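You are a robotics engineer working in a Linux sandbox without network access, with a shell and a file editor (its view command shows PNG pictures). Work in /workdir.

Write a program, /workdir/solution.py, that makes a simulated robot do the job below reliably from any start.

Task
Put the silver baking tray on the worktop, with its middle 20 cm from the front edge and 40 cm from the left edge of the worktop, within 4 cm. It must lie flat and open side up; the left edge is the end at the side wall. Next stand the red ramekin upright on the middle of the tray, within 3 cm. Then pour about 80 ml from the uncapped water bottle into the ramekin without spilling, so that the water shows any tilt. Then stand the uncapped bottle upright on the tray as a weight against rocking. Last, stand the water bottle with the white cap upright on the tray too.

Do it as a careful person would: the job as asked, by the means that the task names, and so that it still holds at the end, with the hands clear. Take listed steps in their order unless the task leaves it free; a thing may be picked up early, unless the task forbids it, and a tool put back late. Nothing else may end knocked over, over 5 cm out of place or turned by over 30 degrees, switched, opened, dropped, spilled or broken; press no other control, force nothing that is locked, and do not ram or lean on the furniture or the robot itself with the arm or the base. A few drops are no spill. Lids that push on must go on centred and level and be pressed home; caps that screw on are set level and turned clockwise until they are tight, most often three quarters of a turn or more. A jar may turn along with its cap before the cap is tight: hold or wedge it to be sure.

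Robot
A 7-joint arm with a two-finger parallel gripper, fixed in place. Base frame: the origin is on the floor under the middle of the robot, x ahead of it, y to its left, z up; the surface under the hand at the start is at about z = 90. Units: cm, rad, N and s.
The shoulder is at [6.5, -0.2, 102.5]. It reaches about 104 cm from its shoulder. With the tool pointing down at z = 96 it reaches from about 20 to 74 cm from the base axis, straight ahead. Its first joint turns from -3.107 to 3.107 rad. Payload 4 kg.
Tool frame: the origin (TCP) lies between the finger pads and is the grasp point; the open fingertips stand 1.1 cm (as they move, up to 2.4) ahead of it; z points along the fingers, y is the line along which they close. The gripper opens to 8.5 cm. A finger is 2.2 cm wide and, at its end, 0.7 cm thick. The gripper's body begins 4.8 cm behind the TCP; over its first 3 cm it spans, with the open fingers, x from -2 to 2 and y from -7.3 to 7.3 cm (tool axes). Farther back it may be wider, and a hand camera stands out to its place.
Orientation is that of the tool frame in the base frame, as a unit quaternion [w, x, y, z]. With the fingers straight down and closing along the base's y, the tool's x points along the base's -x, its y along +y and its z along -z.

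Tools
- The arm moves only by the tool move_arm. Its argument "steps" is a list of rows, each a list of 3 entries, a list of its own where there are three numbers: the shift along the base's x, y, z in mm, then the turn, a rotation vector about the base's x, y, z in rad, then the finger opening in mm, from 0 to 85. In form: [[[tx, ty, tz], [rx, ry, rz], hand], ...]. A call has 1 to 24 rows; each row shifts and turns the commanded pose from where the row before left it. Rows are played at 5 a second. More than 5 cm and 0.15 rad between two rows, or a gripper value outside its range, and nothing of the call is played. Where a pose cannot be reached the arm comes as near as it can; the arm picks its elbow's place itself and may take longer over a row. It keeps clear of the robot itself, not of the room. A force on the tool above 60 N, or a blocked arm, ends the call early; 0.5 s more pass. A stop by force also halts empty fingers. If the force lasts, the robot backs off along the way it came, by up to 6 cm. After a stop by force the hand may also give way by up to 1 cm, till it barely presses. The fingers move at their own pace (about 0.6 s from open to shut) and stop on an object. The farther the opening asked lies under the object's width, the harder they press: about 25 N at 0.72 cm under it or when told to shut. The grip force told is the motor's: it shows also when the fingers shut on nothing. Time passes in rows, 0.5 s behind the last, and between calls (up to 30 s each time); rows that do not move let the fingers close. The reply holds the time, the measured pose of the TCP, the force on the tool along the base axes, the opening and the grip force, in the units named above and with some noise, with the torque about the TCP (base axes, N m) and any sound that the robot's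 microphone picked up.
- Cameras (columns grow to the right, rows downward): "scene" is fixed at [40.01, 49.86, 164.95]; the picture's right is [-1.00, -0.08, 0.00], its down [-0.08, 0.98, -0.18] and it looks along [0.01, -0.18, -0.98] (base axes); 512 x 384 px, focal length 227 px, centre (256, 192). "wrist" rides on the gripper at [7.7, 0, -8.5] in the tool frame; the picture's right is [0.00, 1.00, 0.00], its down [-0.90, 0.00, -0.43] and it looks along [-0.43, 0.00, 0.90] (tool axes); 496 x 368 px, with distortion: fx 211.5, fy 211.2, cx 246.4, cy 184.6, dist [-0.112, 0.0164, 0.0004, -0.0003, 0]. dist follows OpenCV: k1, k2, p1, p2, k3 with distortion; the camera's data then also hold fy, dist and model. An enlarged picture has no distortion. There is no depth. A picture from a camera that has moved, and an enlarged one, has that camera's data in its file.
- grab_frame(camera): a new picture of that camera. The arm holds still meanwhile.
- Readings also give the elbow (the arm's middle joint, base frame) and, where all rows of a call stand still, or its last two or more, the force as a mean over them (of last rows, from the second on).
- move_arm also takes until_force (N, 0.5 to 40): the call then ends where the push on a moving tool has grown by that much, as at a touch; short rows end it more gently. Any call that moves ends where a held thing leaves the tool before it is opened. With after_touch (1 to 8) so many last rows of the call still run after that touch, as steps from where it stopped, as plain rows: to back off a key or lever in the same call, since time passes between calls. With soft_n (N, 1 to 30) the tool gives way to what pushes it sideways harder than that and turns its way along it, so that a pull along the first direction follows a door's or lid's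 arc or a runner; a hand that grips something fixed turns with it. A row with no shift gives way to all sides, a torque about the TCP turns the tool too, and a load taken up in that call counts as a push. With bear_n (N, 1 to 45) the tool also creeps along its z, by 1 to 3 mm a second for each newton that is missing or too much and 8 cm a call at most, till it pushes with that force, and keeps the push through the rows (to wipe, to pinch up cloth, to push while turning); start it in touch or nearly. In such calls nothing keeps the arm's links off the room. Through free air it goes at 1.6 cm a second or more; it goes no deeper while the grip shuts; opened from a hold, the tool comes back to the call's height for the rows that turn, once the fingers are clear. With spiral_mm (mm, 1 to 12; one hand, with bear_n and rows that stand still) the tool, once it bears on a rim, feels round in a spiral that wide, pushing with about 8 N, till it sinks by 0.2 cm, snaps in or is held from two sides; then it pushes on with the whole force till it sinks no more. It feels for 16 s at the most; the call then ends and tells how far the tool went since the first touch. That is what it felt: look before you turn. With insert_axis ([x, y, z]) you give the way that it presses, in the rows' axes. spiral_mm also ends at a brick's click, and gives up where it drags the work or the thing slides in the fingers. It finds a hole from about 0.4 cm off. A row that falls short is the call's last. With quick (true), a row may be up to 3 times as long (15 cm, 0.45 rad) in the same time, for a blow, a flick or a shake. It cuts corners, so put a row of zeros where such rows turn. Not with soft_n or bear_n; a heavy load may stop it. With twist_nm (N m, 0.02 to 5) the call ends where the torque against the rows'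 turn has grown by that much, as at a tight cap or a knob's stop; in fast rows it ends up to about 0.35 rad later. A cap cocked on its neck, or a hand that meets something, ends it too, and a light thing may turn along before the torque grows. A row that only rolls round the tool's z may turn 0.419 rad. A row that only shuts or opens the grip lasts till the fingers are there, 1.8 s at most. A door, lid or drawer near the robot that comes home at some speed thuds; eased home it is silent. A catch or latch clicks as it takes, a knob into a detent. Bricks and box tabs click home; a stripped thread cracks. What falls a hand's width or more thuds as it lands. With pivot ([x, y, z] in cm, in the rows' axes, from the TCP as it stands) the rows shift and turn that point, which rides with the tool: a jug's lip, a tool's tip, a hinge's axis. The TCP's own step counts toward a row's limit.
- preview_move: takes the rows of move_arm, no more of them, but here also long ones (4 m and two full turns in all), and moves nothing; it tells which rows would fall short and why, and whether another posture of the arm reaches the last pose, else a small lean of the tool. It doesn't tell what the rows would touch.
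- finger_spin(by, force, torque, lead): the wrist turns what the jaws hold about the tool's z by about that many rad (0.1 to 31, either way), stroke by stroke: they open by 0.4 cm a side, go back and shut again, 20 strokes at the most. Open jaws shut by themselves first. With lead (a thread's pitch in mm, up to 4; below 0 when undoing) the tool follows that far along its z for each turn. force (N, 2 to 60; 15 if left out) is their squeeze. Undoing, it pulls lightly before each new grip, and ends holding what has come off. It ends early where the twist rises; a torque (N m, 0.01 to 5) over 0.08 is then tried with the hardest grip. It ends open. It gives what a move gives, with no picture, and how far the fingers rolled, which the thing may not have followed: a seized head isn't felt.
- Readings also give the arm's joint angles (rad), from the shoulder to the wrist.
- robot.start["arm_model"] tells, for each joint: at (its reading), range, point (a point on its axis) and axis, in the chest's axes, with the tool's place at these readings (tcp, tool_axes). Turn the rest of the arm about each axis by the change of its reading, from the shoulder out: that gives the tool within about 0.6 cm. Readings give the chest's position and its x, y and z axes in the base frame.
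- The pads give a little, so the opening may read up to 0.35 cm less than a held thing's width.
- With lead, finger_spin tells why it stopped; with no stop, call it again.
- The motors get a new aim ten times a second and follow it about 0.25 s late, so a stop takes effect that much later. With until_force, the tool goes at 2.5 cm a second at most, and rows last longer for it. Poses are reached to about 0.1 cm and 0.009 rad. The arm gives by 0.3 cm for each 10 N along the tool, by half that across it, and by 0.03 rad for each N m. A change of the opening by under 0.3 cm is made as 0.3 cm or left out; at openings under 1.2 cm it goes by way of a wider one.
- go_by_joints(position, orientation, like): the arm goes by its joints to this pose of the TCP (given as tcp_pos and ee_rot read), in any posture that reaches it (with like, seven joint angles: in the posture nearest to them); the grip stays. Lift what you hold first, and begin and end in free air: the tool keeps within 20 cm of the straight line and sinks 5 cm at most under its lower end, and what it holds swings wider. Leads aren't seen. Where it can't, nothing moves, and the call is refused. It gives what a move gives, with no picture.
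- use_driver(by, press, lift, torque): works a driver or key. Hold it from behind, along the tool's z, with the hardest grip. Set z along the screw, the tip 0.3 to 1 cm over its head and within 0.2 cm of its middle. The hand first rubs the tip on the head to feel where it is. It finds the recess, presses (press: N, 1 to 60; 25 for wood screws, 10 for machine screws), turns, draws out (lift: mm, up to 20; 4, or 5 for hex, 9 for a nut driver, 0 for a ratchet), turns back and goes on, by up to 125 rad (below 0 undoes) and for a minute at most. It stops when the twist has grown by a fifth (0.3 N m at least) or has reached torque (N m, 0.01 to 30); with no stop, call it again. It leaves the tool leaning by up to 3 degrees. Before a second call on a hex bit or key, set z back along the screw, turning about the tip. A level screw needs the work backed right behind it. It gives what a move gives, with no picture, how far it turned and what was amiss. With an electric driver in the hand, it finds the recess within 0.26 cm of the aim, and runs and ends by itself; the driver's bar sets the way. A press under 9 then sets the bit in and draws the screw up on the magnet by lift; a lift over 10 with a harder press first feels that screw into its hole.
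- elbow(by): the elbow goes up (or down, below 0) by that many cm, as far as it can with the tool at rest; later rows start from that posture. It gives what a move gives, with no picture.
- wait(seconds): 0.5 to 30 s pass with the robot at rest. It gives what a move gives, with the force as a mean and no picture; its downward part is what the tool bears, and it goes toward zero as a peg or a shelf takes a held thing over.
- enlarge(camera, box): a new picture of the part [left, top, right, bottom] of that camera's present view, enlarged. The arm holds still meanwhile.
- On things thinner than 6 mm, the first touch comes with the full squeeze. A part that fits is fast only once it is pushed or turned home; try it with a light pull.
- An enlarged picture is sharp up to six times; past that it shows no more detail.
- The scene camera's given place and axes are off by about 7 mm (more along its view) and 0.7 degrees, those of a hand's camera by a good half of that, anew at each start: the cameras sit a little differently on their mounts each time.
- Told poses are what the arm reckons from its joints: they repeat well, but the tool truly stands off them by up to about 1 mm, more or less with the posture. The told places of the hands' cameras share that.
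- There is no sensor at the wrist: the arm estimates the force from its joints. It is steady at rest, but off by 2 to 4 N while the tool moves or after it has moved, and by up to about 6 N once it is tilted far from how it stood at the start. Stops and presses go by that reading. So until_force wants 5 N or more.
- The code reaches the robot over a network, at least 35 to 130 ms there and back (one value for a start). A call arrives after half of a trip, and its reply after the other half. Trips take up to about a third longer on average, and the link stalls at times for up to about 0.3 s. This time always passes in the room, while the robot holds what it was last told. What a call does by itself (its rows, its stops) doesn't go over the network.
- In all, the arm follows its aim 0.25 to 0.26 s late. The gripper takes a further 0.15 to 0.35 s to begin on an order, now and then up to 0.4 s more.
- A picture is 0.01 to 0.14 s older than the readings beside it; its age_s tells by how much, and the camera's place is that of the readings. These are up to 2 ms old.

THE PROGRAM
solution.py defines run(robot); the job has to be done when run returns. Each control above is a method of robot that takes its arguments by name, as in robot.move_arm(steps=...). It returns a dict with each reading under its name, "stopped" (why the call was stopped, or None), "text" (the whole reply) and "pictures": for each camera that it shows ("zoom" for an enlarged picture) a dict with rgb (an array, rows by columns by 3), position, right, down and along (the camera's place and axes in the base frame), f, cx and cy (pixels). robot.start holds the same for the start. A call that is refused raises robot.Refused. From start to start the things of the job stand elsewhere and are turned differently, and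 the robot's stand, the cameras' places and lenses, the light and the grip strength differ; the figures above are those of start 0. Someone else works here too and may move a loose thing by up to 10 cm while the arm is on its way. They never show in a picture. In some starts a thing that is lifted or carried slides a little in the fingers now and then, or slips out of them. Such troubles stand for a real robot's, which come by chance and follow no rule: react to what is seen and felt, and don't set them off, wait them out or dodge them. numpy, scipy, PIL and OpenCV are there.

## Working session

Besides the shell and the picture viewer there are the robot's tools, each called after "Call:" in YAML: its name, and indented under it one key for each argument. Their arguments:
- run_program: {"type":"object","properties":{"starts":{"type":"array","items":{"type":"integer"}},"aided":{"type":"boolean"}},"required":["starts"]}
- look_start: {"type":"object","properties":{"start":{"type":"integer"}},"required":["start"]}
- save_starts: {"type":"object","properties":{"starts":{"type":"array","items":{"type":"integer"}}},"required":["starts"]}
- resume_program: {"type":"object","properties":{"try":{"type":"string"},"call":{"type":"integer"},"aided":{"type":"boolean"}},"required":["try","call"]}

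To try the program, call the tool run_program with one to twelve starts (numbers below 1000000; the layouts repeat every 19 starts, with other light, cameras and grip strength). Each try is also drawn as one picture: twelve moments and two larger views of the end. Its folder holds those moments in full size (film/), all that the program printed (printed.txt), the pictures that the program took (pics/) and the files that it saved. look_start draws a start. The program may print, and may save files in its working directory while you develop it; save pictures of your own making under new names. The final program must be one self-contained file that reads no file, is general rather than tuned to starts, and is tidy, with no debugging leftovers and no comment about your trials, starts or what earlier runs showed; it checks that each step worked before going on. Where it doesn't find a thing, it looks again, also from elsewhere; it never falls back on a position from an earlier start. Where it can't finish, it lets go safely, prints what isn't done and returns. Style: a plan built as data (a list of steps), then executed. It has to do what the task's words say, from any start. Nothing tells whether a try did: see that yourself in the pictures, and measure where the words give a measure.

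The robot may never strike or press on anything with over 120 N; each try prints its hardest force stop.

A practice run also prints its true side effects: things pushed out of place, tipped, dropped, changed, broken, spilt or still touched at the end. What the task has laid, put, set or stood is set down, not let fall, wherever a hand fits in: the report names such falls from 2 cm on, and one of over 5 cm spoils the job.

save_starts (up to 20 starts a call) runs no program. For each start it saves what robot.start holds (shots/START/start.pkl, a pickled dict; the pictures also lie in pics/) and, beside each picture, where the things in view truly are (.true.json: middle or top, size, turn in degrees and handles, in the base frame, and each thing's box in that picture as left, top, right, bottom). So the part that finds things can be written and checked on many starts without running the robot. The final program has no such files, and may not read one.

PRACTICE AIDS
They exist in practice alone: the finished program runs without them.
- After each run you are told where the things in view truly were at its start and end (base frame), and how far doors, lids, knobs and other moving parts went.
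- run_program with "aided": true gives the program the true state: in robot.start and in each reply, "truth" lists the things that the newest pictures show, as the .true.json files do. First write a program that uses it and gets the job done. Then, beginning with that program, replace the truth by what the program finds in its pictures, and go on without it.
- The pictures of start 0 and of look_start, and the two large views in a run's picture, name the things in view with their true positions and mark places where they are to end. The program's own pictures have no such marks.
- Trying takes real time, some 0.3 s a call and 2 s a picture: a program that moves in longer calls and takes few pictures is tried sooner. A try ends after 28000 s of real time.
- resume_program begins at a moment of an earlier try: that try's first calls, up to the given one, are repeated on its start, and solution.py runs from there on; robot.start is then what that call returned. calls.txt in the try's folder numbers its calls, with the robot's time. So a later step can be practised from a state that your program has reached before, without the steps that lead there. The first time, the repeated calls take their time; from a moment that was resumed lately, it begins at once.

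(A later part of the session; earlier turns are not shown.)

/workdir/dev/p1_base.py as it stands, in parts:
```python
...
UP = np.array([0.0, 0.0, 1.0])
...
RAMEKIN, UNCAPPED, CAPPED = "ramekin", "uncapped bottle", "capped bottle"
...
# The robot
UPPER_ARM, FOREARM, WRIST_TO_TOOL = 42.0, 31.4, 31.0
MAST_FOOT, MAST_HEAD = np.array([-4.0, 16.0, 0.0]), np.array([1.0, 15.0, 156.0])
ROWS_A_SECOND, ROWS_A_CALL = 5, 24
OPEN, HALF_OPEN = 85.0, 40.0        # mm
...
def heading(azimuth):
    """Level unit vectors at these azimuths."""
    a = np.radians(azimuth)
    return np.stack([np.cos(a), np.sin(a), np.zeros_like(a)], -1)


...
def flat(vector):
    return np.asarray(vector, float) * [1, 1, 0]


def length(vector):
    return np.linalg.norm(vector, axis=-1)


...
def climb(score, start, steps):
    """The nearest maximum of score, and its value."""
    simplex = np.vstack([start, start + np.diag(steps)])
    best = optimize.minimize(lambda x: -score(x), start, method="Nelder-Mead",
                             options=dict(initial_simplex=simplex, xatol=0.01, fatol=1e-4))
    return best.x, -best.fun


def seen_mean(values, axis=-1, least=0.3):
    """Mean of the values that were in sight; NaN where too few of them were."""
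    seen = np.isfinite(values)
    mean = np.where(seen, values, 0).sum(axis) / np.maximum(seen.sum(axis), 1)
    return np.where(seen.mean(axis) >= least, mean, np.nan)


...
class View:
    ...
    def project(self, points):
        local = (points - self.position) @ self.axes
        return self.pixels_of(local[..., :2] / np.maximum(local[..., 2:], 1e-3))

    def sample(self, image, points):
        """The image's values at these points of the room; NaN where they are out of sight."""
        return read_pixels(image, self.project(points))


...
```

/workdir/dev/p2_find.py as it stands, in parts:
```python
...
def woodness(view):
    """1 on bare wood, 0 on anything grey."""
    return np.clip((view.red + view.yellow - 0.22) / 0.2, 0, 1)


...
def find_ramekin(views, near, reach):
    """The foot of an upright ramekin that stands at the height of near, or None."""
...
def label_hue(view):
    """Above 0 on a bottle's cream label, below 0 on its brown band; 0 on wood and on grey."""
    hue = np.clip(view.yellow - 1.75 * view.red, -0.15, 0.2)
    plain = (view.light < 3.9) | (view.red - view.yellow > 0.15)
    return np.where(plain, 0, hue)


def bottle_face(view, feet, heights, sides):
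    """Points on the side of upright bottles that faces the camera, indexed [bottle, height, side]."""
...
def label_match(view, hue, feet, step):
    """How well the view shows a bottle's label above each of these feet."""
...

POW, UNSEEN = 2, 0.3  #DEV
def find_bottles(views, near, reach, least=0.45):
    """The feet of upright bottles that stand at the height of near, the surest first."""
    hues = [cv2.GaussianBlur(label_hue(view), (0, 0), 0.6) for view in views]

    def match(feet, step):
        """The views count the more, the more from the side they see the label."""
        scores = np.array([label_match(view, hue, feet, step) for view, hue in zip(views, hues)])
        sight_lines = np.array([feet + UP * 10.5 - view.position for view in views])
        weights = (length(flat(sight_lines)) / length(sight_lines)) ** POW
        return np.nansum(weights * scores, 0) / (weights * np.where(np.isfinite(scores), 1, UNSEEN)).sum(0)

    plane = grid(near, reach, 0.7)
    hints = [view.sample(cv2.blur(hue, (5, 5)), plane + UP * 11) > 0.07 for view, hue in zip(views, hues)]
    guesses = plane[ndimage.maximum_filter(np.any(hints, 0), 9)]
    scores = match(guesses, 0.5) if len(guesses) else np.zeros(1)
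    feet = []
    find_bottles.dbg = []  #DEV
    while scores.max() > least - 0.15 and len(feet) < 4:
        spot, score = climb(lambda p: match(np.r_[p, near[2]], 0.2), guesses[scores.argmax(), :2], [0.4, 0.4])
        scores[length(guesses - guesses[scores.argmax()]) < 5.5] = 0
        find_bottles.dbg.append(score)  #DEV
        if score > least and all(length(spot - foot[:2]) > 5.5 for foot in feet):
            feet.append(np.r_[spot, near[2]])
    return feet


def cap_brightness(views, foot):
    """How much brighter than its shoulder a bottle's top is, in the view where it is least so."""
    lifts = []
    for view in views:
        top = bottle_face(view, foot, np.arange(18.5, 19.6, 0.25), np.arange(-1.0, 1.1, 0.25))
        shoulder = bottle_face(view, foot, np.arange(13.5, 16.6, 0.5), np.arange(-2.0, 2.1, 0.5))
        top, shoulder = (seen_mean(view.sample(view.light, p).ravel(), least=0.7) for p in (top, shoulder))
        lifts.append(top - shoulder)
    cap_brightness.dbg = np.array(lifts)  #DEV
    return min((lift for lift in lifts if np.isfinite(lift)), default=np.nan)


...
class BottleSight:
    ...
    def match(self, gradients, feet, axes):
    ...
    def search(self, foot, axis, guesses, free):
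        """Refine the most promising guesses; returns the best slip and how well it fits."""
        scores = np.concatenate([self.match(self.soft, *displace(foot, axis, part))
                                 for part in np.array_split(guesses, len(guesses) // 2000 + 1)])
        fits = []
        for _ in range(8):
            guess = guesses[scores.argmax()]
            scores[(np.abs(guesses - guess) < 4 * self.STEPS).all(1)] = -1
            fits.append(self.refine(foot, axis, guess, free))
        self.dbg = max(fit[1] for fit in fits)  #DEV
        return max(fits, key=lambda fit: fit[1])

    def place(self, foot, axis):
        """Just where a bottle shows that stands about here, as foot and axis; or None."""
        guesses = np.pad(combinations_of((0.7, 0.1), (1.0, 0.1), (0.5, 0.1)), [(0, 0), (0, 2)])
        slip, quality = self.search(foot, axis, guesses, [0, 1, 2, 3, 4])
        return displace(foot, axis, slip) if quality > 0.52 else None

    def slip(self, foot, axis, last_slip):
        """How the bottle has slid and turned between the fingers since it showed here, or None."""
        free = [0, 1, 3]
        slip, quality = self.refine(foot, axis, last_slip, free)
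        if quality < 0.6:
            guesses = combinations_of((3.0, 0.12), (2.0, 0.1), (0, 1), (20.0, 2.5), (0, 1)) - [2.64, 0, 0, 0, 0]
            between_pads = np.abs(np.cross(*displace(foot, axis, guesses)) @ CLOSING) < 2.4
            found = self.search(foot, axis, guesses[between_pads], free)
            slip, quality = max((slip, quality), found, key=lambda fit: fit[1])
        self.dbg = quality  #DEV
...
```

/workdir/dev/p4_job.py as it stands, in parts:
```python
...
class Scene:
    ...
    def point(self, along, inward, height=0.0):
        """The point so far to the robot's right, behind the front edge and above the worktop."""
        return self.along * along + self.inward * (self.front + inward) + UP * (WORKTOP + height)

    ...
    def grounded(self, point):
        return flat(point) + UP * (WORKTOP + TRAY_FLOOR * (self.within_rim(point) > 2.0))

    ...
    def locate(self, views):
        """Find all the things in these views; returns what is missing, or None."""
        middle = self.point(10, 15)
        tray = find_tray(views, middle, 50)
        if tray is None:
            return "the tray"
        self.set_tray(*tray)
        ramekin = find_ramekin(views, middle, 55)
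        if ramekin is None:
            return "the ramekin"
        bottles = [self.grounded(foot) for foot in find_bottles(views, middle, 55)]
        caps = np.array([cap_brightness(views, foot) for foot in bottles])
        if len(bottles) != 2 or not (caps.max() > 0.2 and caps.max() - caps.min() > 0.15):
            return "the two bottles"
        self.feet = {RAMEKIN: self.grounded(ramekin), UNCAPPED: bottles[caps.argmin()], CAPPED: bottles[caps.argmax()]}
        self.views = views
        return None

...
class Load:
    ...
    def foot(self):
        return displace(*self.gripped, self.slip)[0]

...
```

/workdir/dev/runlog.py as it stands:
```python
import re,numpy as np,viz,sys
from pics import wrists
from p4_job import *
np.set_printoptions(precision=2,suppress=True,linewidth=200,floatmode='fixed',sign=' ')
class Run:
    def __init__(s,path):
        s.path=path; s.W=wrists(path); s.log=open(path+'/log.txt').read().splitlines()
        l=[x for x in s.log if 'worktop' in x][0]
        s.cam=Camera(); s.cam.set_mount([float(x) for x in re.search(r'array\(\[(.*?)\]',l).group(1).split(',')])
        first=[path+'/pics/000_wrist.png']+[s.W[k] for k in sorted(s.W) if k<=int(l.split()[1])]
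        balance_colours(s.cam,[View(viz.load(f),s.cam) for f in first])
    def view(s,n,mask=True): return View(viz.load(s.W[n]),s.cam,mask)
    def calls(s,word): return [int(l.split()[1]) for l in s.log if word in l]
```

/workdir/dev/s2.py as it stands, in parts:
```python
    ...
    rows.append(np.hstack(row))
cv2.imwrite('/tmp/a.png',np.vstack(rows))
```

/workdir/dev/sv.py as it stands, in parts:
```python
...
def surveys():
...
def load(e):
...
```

```bash
cd /workdir/dev; python3 - <<'E'
import pickle,numpy as np
np.set_printoptions(precision=2,suppress=True,linewidth=200)
R=pickle.load(open('/tmp/s3.pkl','rb'))
for t,r in R:
    r=np.array(r)
    if r[0]<.45 or r[3]<.5 or r[4]>.36 or r[12]-r[11]<.25 or r[12]<.3 or r[5]>.6: print(t,r[:3],r[3:6],r[6:9],'cap',r[11:13])
E
```

```text
025_start65:150 [0.53 0.27 1.32] [0.72 0.   1.07] [0.73 0.28 0.92] cap [-0.09  0.41]
025_start67:11 [0.46 0.28 0.08] [0.47 0.41 0.06] [0.47 0.42 0.07] cap [-0.08  0.53]
025_start67:47 [0.47 0.   0.08] [0.48 0.   0.08] [0.48 0.   0.08] cap [0.01 0.51]
028_start60:159 [0.63 0.   0.01] [0.75 0.   1.12] [0.81 0.27 0.55] cap [-0.08  0.46]
030_start58:209 [0.56 0.   0.  ] [0.69 0.   1.18] [0.73 0.   0.95] cap [-0.05  0.58]
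030_start61:57 [0.62 0.   0.01] [0.65 0.4  0.03] [0.67 0.47 0.04] cap [0.05 0.44]
030_start67:11 [0.47 0.   0.01] [0.48 0.42 0.05] [0.48 0.43 0.06] cap [-0.08  0.55]
030_start67:25 [0.49 0.29 0.  ] [0.49 0.33 0.03] [0.5  0.37 0.04] cap [-0.    0.53]
030_start70:24 [0.55 0.28 0.01] [0.58 0.39 0.17] [0.6  0.45 0.21] cap [0.01 0.39]
030_start70:188 [0.51 0.   0.01] [0.   0.65 0.2 ] [0.   0.68 0.35] cap [-0.03  0.56]
030_start72:11 [0.63 0.   0.01] [0.63 0.   0.04] [0.64 0.   0.05] cap [0.1  0.35]
030_start72:24 [0.63 0.   0.01] [0.63 0.   0.03] [0.63 0.   0.05] cap [0.1  0.34]
030_start72:56 [0.64 0.   0.01] [0.65 0.   0.03] [0.65 0.   0.04] cap [0.1  0.33]
set38 [0.6  0.   0.15] [0.63 0.26 0.15] [0.64 0.3  0.17] cap [0.2  0.43]
set40 [0.3  0.   0.28] [0.42 0.   0.28] [0.49 0.   0.28] cap [0.05 0.47]
set41 [0.39 0.   0.26] [0.58 0.   0.27] [0.58 0.   0.27] cap [-0.14  0.48]
set44 [0.36 0.   0.22] [0.55 0.   0.23] [0.63 0.   0.23] cap [-0.04  0.28]
set46 [0.36 0.26 0.39] [0.5  0.26 0.39] [0.58 0.25 0.39] cap [0.15 0.43]
set49 [0.38 0.   0.21] [0.58 0.   0.2 ] [0.66 0.   0.2 ] cap [-0.11  0.29]
set50 [0.31 0.   0.11] [0.49 0.   0.1 ] [0.55 0.   0.1 ] cap [-0.1   0.52]
set51 [0.57 0.   0.41] [0.63 0.25 0.39] [0.65 0.29 0.38] cap [-0.01  0.25]
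set52 [0.35 0.   0.38] [0.58 0.   0.37] [0.65 0.   0.37] cap [-0.12  0.53]
set54 [0.37 0.   0.21] [0.53 0.   0.21] [0.61 0.   0.21] cap [0.16 0.18]
set55 [0.31 0.   0.06] [0.44 0.34 0.04] [0.51 0.34 0.03] cap [-0.04  0.5 ]
set56 [0.61 0.   0.46] [0.65 0.39 0.32] [0.65 0.42 0.31] cap [0.02 0.34]
```

```bash
cd /workdir/dev; cat > s4.py <<'E'
from sv import *
import warnings,p2_find; warnings.simplefilter('ignore')
p2_find.POW,p2_find.UNSEEN=2,.5
want=sys.argv[1:]; ims=[]
for e in surveys():
    tag='%s:%d'%(e[1][-11:],e[2]) if e[0]=='run' else 'set%d'%e[1]
    if tag not in want: continue
    tag,sc,V,a=load(e); F=find_bottles(V,sc.point(10,15),55,least=.33); print(tag,a[2:],np.array(F)[:,:2],np.array(find_bottles.dbg))
    for v in V:
        hue=cv2.GaussianBlur(label_hue(v),(0,0),.6)
        L=np.nan_to_num(v.light,nan=2); r=np.nan_to_num(v.ratios); g=L-(r[...,0]-r[...,1])/3; im=np.exp(np.dstack([g-r[...,1],g,g+r[...,0]])).clip(0,255).astype(np.uint8).copy()
        for f in F: cv2.circle(im,tuple(v.project(f+UP*10.5).astype(int).tolist()),3,(0,0,255),-1)
        sc_=[label_match(v,hue,np.r_[b,90.2],.2) for b in a[2:]]; cv2.putText(im,tag+' '+' '.join('%.2f'%x for x in sc_),(5,20),0,.6,(0,0,255),2); ims.append(im[:260,100:])
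        cv2.putText(im,tag+' '+' '.join('%.2f'%x for x in sc_),(105,250),0,.6,(0,255,255),2)
h=min(i.shape[0] for i in ims); w=min(i.shape[1] for i in ims); ims=[i[:h,:w] for i in ims]
while len(ims)%4: ims.append(ims[0]*0)
cv2.imwrite('/tmp/a.png',np.vstack([np.hstack(ims[i:i+4]) for i in range(0,len(ims),4)]))
E
python3 s4.py 030_start70:188 025_start67:11 set54 set38 028_start60:159 030_start61:57
```

```text
025_start67:11 [[ 53.16  10.10]
 [ 63.03   4.07]] [[ 53.22  10.09]
 [ 63.09   4.08]
 [ 28.64  28.95]] [ 0.68  0.47  0.41  0.25]
028_start60:159 [[ 36.62  45.38]
 [ 28.49  36.50]] [[ 36.59  45.45]
 [ 28.47  37.62]] [ 0.81  0.75  0.20  0.77]
030_start61:57 [[ 51.13  15.42]
 [ 63.98  18.23]] [[ 64.00  18.24]
 [ 51.15  15.42]] [ 0.70  0.65]
030_start70:188 [[ 32.98  49.18]
 [ 24.56  41.98]] [[ 32.95  49.38]
 [ 25.01  40.32]] [ 0.66  0.65  0.24]
set38 [[ 49.50   9.50]
 [ 64.80  12.00]] [[ 49.65   9.50]
 [ 64.71  12.11]] [ 0.70  0.63  0.26]
set54 [[46.90  4.80]
 [55.60 -0.90]] [[55.64 -1.08]
 [46.71  4.70]] [ 0.62  0.53]
```

View /tmp/a.png

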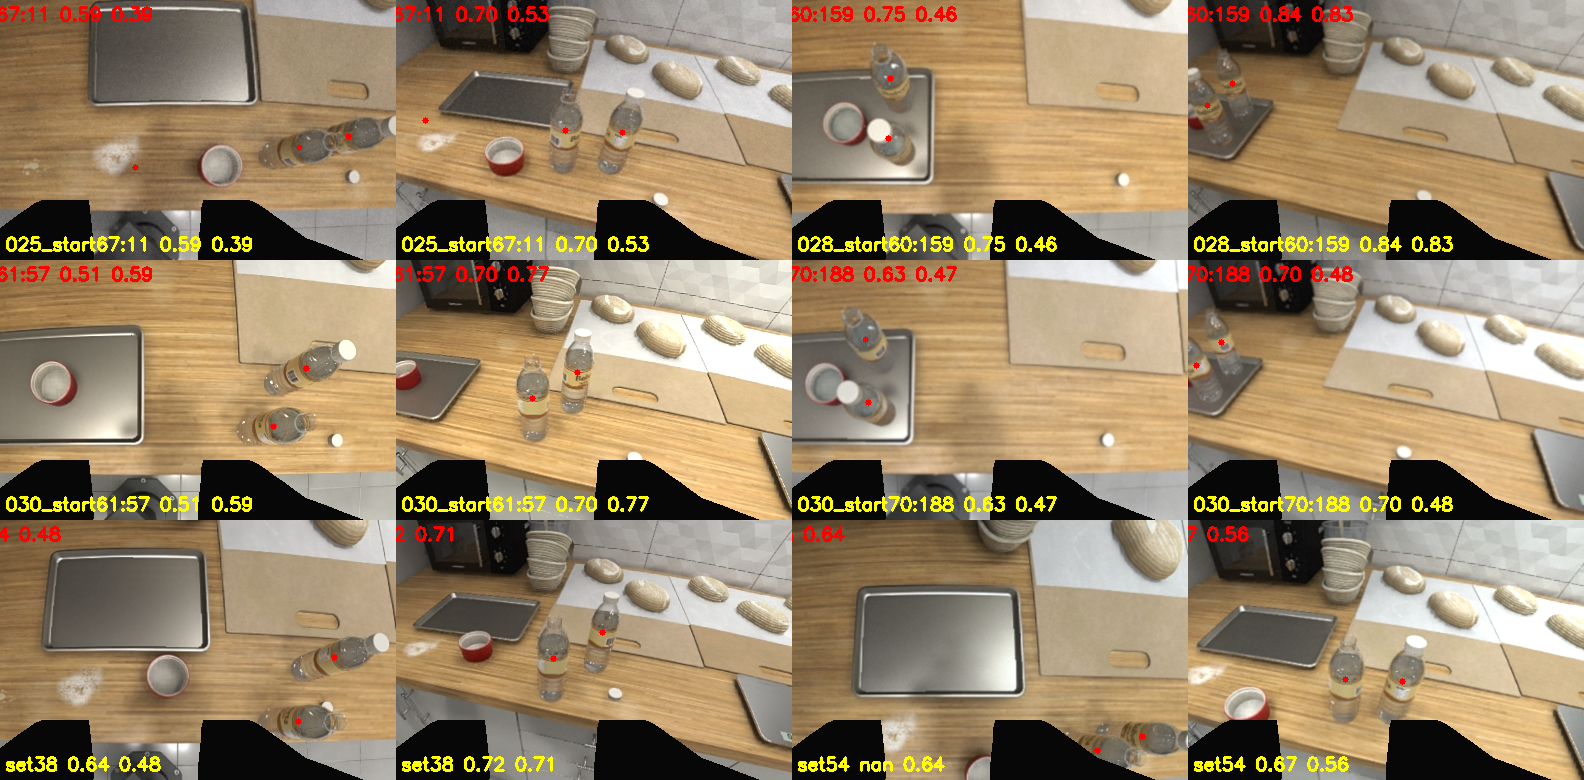

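```bash
cd /workdir/dev; cat > s5.py <<'E'
from sv import *
import warnings,p2_find; warnings.simplefilter('ignore')
from multiprocessing import Pool
p2_find.POW,p2_find.UNSEEN=2,.5
def one(e):
    tag,sc,V,a=load(e); F=find_bottles(V,sc.point(10,15),55,least=.2); out=[]
    hues=[cv2.GaussianBlur(label_hue(v),(0,0),.6) for v in V]
    for f in F:
        s=np.array([label_match(v,h,f,.2) for v,h in zip(V,hues)]); sl=np.array([f+UP*10.5-v.position for v in V]); w=(length(flat(sl))/length(sl))**2
        S=np.nansum(w*s)/(w*np.where(np.isfinite(s),1,.5)).sum()
        sh=[seen_mean(v.sample(v.red+v.yellow,bottle_face(v,f,np.arange(13.3,15.6,.25),np.arange(-1.8,1.9,.3))).ravel()) for v in V]
        lab=[seen_mean(v.sample(h,bottle_face(v,f,np.arange(9.6,12.2,.25),np.arange(-2.4,2.5,.3))).ravel()) for v,h in zip(V,hues)]
        wood=[np.nanmedian(h[woodness(v)>.9]) for v,h in zip(V,hues)]
        out.append((tag,min(length(f[:2]-a[2:]))<2.5,S,*sh,*lab,wood[0],*f[:2]))
    return out
if __name__=='__main__':
    R=sum(Pool(2).map(one,surveys(),4),[]); A=np.array([r[1:] for r in R],float); T=A[:,0]>0
    for n,m in(('true',T),('false',~T)): print(n,m.sum()); print(np.nanpercentile(A[m,1:7],[0,2,10,50,90,98,100],axis=0).T)
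    for r in R:
        if not r[1] and r[2]>.28: print(r[0],np.array(r[2:]))
E
time python3 s5.py
```

```text
true 178
[[ 0.42  0.48  0.55  0.65  0.73  0.78  0.81]
 [-0.03  0.01  0.08  0.26  0.31  0.33  0.35]
 [ 0.10  0.12  0.14  0.20  0.27  0.32  0.36]
 [-0.02  0.01  0.03  0.08  0.11  0.13  0.13]
 [ 0.05  0.05  0.06  0.10  0.13  0.14  0.15]
 [-0.01 -0.01 -0.00  0.00  0.01  0.01  0.01]]
false 94
[[ 0.20  0.20  0.21  0.25  0.33  0.41  0.42]
 [-0.04 -0.01  0.08  0.15  0.51  0.57  0.66]
 [-0.07 -0.04  0.09  0.53  0.64  0.74  1.62]
 [-0.06 -0.05 -0.02 -0.00  0.04  0.06  0.11]
 [-0.04 -0.03 -0.01  0.03  0.05  0.08  0.10]
 [-0.01 -0.00 -0.00  0.00  0.01  0.01  0.01]]
025_start65:11 [ 0.31  0.51  0.51 -0.02  0.04 -0.00 40.07  9.02]
025_start67:11 [ 0.41  0.53  0.61 -0.03  0.05  0.00 28.64 28.95]
029_start59:11 [ 0.32  0.44  0.06 -0.02 -0.00 -0.00 37.09  8.58]
029_start59:25 [ 0.30  0.44  0.06 -0.02 -0.00 -0.00 37.08  8.56]
030_start58:43 [ 0.29  0.26 -0.03 -0.02  0.07  0.00 75.05 20.26]
030_start61:25 [  0.38    nan  -0.03    nan   0.08  -0.00 102.96  21.96]
030_start61:39 [  0.36    nan  -0.03    nan   0.07  -0.00 103.08  22.04]
030_start61:57 [  0.40    nan  -0.04    nan   0.10  -0.00 102.69  22.06]
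030_start67:11 [ 0.42  0.53  0.61 -0.03  0.06  0.00 28.93 28.98]
030_start67:25 [ 0.33  0.18  0.56 -0.01  0.05 -0.00 43.40 19.35]
030_start69:11 [ 0.32  0.55  0.62 -0.01  0.05  0.01 27.41 31.35]
030_start69:11 [ 0.30  0.66  0.44 -0.05  0.05  0.01 36.31 23.46]
030_start69:25 [ 0.34  0.15  0.57 -0.01  0.06  0.01 42.39 23.35]
030_start70:11 [ 0.30  0.52  0.11 -0.06  0.01  0.01 39.61 24.21]
030_start70:24 [ 0.39   nan -0.01   nan  0.09  0.01 96.52 21.50]
030_start72:163 [ 0.29  0.11  0.51  0.04 -0.00  0.01 21.16 48.47]
/032_start2:11 [ 0.33  0.49  0.08 -0.01 -0.00  0.00 36.97  8.23]
/032_start6:11 [ 0.32  0.49  0.60 -0.01  0.05  0.00 24.59 32.03]
/032_start8:11 [ 0.29  0.50  0.53 -0.02  0.03  0.00 40.02  8.76]
set43 [  0.30    nan   0.56    nan   0.02   0.00  12.31  33.23]
set55 [ 0.34  0.54  0.46 -0.02  0.05  0.01 28.62 27.93]
set55 [ 0.28 -0.04  0.52  0.01  0.04  0.01 22.45 18.84]
set56 [ 0.39  0.35  0.38 -0.04  0.05  0.00 29.61 20.61]
real	0m15.281s
user	0m26.871s
sys	0m2.999s
```

```bash
cd /workdir/dev; python3 - <<'E'
p='/workdir/dev/p2_find.py'; t=open(p).read()
t=t.replace("POW, UNSEEN = 2, 0.3  #DEV\n","")
t=t.replace("** POW","** 2").replace("1, UNSEEN)","1, 0.5)")
a=t.index("    feet = []\n    find_bottles.dbg"); b=t.index("def cap_brightness(")
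t=t[:a]+'''    fits = []
    while scores.max() > least - 0.15 and len(fits) < 6:
        fits.append(climb(lambda p: match(np.r_[p, near[2]], 0.2), guesses[scores.argmax(), :2], [0.4, 0.4]))
        scores[length(guesses - guesses[scores.argmax()]) < 5.5] = 0
    feet = []
    find_bottles.dbg = []  #DEV
    for spot, score in sorted(fits, key=lambda fit: -fit[1]):
        if score > least and all(length(spot - foot[:2]) > 5.5 for foot in feet):
            feet.append(np.r_[spot, near[2]])
            find_bottles.dbg.append(score)  #DEV
    return feet


def shoulder_of(view, foot):
    return bottle_face(view, foot, np.arange(13.5, 16.1, 0.25), np.arange(-1.8, 1.9, 0.3)).reshape(-1, 3)


def has_clear_shoulder(views, foot):
    """Above its label a bottle looks greyish, not like the wood behind it."""
    return not any(seen_mean(view.sample(view.red + view.yellow, shoulder_of(view, foot))) > 0.43 for view in views)


'''+t[b:]
t=t.replace('''        top = bottle_face(view, foot, np.arange(18.5, 19.6, 0.25), np.arange(-1.0, 1.1, 0.25))
        shoulder = bottle_face(view, foot, np.arange(13.5, 16.6, 0.5), np.arange(-2.0, 2.1, 0.5))
        top, shoulder = (seen_mean(view.sample(view.light, p).ravel(), least=0.7) for p in (top, shoulder))
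''','''        top = bottle_face(view, foot, np.arange(18.5, 19.6, 0.25), np.arange(-1.0, 1.1, 0.25)).reshape(-1, 3)
        top, shoulder = (seen_mean(view.sample(view.light, p), least=0.7) for p in (top, shoulder_of(view, foot)))
''')
t=t.replace("def find_bottles(views, near, reach, least=0.45):","def find_bottles(views, near, reach, least):")
open(p,'w').write(t)
p='/workdir/dev/p4_job.py'; t=open(p).read()
t=t.replace('''        bottles = [self.grounded(foot) for foot in find_bottles(views, middle, 55)]
''','''        bottles = [self.grounded(foot) for foot in find_bottles(views, middle, 55, least=0.36)
                   if length(flat(foot)) < REACH and has_clear_shoulder(views, foot)][:2]
''')
open(p,'w').write(t)
p='/workdir/dev/p1_base.py'; t=open(p).read()
t=t.replace("UPPER_ARM, FOREARM, WRIST_TO_TOOL = 42.0, 31.4, 31.0\n","UPPER_ARM, FOREARM, WRIST_TO_TOOL = 42.0, 31.4, 31.0\nREACH = 88.0                        # from the base axis, with the hand level\n")
open(p,'w').write(t)
E
cat > s6.py <<'E'
from sv import *
import warnings,p2_find; warnings.simplefilter('ignore')
from multiprocessing import Pool
def one(e):
    tag,sc,V,a=load(e); m=sc.locate(V); mid=sc.point(10,15)
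    if m: return tag,m,None
    err=[length(p[:2]-q) for p,q in zip([sc.tray,*sc.feet.values()],a)]; rs=find_ramekin.dbg; bs=list(find_bottles.dbg)+[0]
    caps=[cap_brightness(V,sc.feet[k]) for k in(UNCAPPED,CAPPED)]
    sh=max(np.nan_to_num(seen_mean(v.sample(v.red+v.yellow,shoulder_of(v,sc.feet[k])))) for v in V for k in(UNCAPPED,CAPPED))
    for v in V:
        P=v.project(sc.feet[RAMEKIN]+np.vstack([5.5*heading(np.arange(0,360,20.))+UP*h for h in(-3,5)])).astype(np.int32)
        cv2.fillConvexPoly(v.ratios,cv2.convexHull(P),(0.,0.))
    find_ramekin.dbg=0; find_ramekin(V,mid,55)
    return tag,None,err+[rs,find_ramekin.dbg,bs[1],bs[2],*caps,sh]
if __name__=='__main__':
    R=Pool(2).map(one,surveys(),4); print([r[:2] for r in R if r[1]]); R=[r for r in R if not r[1]]; A=np.array([r[2] for r in R])
    for n,c in zip('etray eram eopen ecap ram ramfalse b2 b3 open cap shoulder'.split(),A.T): print(n,np.percentile(c,[0,2,50,98,100]),R[c.argmin()][0],R[c.argmax()][0])
E
time python3 s6.py
```

```text
[('030_start72:24', 'the two bottles'), ('030_start72:38', 'the two bottles'), ('030_start72:56', 'the two bottles'), ('030_start72:163', 'the two bottles'), ('set38', 'the two bottles'), ('set54', 'the two bottles')]
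etray [ 0.00  0.00  0.01  0.61  0.82] 028_start60:123 set43
eram [ 0.00  0.00  0.01  0.23  0.30] 030_start67:11 set52
eopen [ 0.00  0.00  0.09  0.33  0.39] 029_start59:25 set46
ecap [ 0.00  0.00  0.05  1.14  1.72] 029_start59:25 030_start70:188
ram [ 0.22  0.24  0.33  0.42  0.44] 024_start58:43 set49
ramfalse [ 0.11  0.11  0.15  0.20  0.21] 030_start70:11 030_start68:25
b2 [ 0.42  0.46  0.62  0.73  0.76] set40 028_start60:123
b3 [ 0.00  0.00  0.00  0.40  0.42] 024_start58:11 030_start67:11
open [-0.28 -0.24 -0.06  0.15  0.15] 030_start67:184 set45
cap [ 0.22  0.25  0.41  0.61  0.63] 030_start72:11 028_start60:159
shoulder [ 0.21  0.23  0.28  0.34  0.35] set40 028_start60:123
real	0m56.151s
user	1m37.820s
sys	0m9.972s
```

```bash
cd /workdir; wc -l dev/p*.py; cat dev/p1_base.py
```

```text
  209 dev/p1_base.py
  398 dev/p2_find.py
  138 dev/p3_arm.py
  765 dev/p4_job.py
    7 dev/pics.py
   62 dev/plan_sim.py
   11 dev/prof.py
 1590 total
"""Set up a baking tray with a ramekin of water and two bottles on the worktop.

Lengths are in cm, angles in degrees unless a name says otherwise, places in the base frame.
"""
from dataclasses import dataclass, field
from itertools import combinations

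import cv2
import numpy as np
from scipy import ndimage, optimize
from scipy.spatial.transform import Rotation

UP = np.array([0.0, 0.0, 1.0])
CLOSING = np.array([0.0, 1.0, 0.0])     # in the tool frame
from devlog import LOG, FINAL, SPY, HELD  #DEV

# The job
TRAY_FROM_LEFT, TRAY_FROM_FRONT = 40.0, 20.0
WATER_ML = 80.0

# The things
RAMEKIN, UNCAPPED, CAPPED = "ramekin", "uncapped bottle", "capped bottle"
WORKTOP = 90.0
TRAY_LENGTH, TRAY_WIDTH, TRAY_HEIGHT, TRAY_FLOOR = 39.0, 27.0, 1.8, 0.4
RAMEKIN_RADIUS, RAMEKIN_HEIGHT, RAMEKIN_BORE = 4.5, 4.6, 3.83
BOTTLE_RADIUS, BOTTLE_HEIGHT, BOTTLE_WALL = 3.15, 19.3, 0.1
BOTTLE_PROFILE = np.array([(0.0, 2.6), (0.8, 3.08), (13.8, 3.08), (14.6, 2.88), (15.4, 2.63), (16.2, 2.27),
                           (17.0, 1.81), (17.7, 1.32), (18.1, 1.25), (19.3, 1.25)])     # (height, radius)

# The robot
UPPER_ARM, FOREARM, WRIST_TO_TOOL = 42.0, 31.4, 31.0
REACH = 88.0                        # from the base axis, with the hand level
MAST_FOOT, MAST_HEAD = np.array([-4.0, 16.0, 0.0]), np.array([1.0, 15.0, 156.0])
ROWS_A_SECOND, ROWS_A_CALL = 5, 24
OPEN, HALF_OPEN = 85.0, 40.0        # mm

# How things are handled
SAFE_HEIGHT = WORKTOP + 27.0        # the empty hand crosses above the bottles
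LIFT = 4.0                          # enough to clear the tray's rim
BOTTLE_GRIP_HEIGHT, BOTTLE_GRIP_PITCH = 9.0, 15.0
BOTTLE_GRIP_FORCE = 18.0            # N; a full squeeze would crush the thin plastic
TRIES = 6


class Trouble(Exception):
    """A step did not go as planned."""


class HoldLost(Trouble):
    """It is not known how the load sits in the fingers."""


class Blocked(Trouble):
    """There is no room for a move; by names the thing that is most in the way, if there is one."""

    def __init__(self, message, by):
        super().__init__(message)
        self.by = by


# ---------------------------------------------------------------- geometry

@dataclass
class Pose:
    position: np.ndarray
    axes: np.ndarray

    def moved(self, shift):
        return Pose(self.position + shift, self.axes)

    def to_room(self, points):
        return self.position + points @ self.axes.T

    def to_local(self, points):
        return (points - self.position) @ self.axes


def heading(azimuth):
    """Level unit vectors at these azimuths."""
    a = np.radians(azimuth)
    return np.stack([np.cos(a), np.sin(a), np.zeros_like(a)], -1)


def azimuth_of(vector):
    return float(np.degrees(np.arctan2(vector[1], vector[0])))


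def flat(vector):
    return np.asarray(vector, float) * [1, 1, 0]


def length(vector):
    return np.linalg.norm(vector, axis=-1)


def turn(rotation_vector):
    return Rotation.from_rotvec(rotation_vector).as_matrix()


def turn_between(start, end):
    return Rotation.from_matrix(end @ start.T).as_rotvec()


def tool_axes(azimuth, pitch):
    """Fingers toward this azimuth, pitched below level, closing level, camera on top."""
    ahead, p = heading(azimuth), np.radians(pitch)
    z = ahead * np.cos(p) - UP * np.sin(p)
    x = ahead * np.sin(p) + UP * np.cos(p)
    return np.column_stack([x, np.cross(z, x), z])


def grid(centre, reach, step):
    """A level square of points round centre, indexed [x, y]."""
    ticks = np.arange(-reach, reach + step / 2, step)
    x, y = np.meshgrid(ticks, ticks, indexing="ij")
    return centre + np.stack([x, y, np.zeros_like(x)], -1)


def combinations_of(*spans):
    """All rows of values that lie within (reach, step) of zero."""
    ticks = [np.arange(-reach, reach + step / 2, step) for reach, step in spans]
    return np.stack(np.meshgrid(*ticks, indexing="ij"), -1).reshape(-1, len(spans))


def climb(score, start, steps):
    """The nearest maximum of score, and its value."""
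    simplex = np.vstack([start, start + np.diag(steps)])
    best = optimize.minimize(lambda x: -score(x), start, method="Nelder-Mead",
                             options=dict(initial_simplex=simplex, xatol=0.01, fatol=1e-4))
    return best.x, -best.fun


def seen_mean(values, axis=-1, least=0.3):
    """Mean of the values that were in sight; NaN where too few of them were."""
    seen = np.isfinite(values)
    mean = np.where(seen, values, 0).sum(axis) / np.maximum(seen.sum(axis), 1)
    return np.where(seen.mean(axis) >= least, mean, np.nan)


# ---------------------------------------------------------------- pictures

# What the open hand hides from the wrist camera: the right half, as x/z and y/z of its rays.
HAND_OUTLINE = np.array([(0.0, 0.56), (0.42, 0.56), (0.25, 0.38), (0.27, 0.08), (0.52, 0.08),
                         (0.82, 0.28), (1.7, 0.6), (1.7, 1.6), (0.0, 1.6)])


class Camera:
    """What all wrist pictures of one run share: the error of the mount and the colour cast."""

    def __init__(self):
        self.set_mount(np.zeros(6))
        self.cast = np.zeros(2, np.float32)

    def set_mount(self, error):
        self.error = np.array(error)
        self.shift, self.twist = self.error[:3], turn(np.radians(error[3:]))


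class View:
    """A wrist picture, as brightness and colour ratios that can be read at points in the room."""

    def __init__(self, picture, camera, mask_hand=True):
        self.camera = camera
        self.told = Pose(np.array(picture["position"], float),
                         np.column_stack([picture["right"], picture["down"], picture["along"]]))
        self.focal = np.array([picture["f"], picture.get("fy", picture["f"])])
        self.centre = np.array([picture["cx"], picture["cy"]]) - 0.5
        self.radial = picture.get("dist", (0, 0))[:2]
        logs = np.log(picture["rgb"].astype(np.float32) + 4)
        if mask_hand:
            for side in (1, -1):
                outline = self.pixels_of(ndimage.zoom(HAND_OUTLINE * [side, 1], (6, 1), order=1))
                cv2.fillPoly(logs, [outline.astype(np.int32)], (np.nan,) * 3)
        self.light = logs.mean(2)
        self.ratios = -np.diff(logs, axis=2)

    @property
    def position(self):
        return self.told.to_room(self.camera.shift)

    @property
    def axes(self):
        return self.told.axes @ self.camera.twist

    @property
    def red(self):
        """Red against green; 0 for grey."""
        return self.ratios[..., 0] - self.camera.cast[0]

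    @property
    def yellow(self):
        """Green against blue; 0 for grey."""
        return self.ratios[..., 1] - self.camera.cast[1]

    def pixels_of(self, slopes):
        r2 = np.minimum((slopes ** 2).sum(-1, keepdims=True), 4.0)
        return self.centre + self.focal * slopes * (1 + self.radial[0] * r2 + self.radial[1] * r2 ** 2)

    def project(self, points):
        local = (points - self.position) @ self.axes
        return self.pixels_of(local[..., :2] / np.maximum(local[..., 2:], 1e-3))

    def sample(self, image, points):
        """The image's values at these points of the room; NaN where they are out of sight."""
        return read_pixels(image, self.project(points))


def read_pixels(image, pixels):
    return ndimage.map_coordinates(image, np.moveaxis(pixels, -1, 0)[::-1], order=1, cval=np.nan)
```

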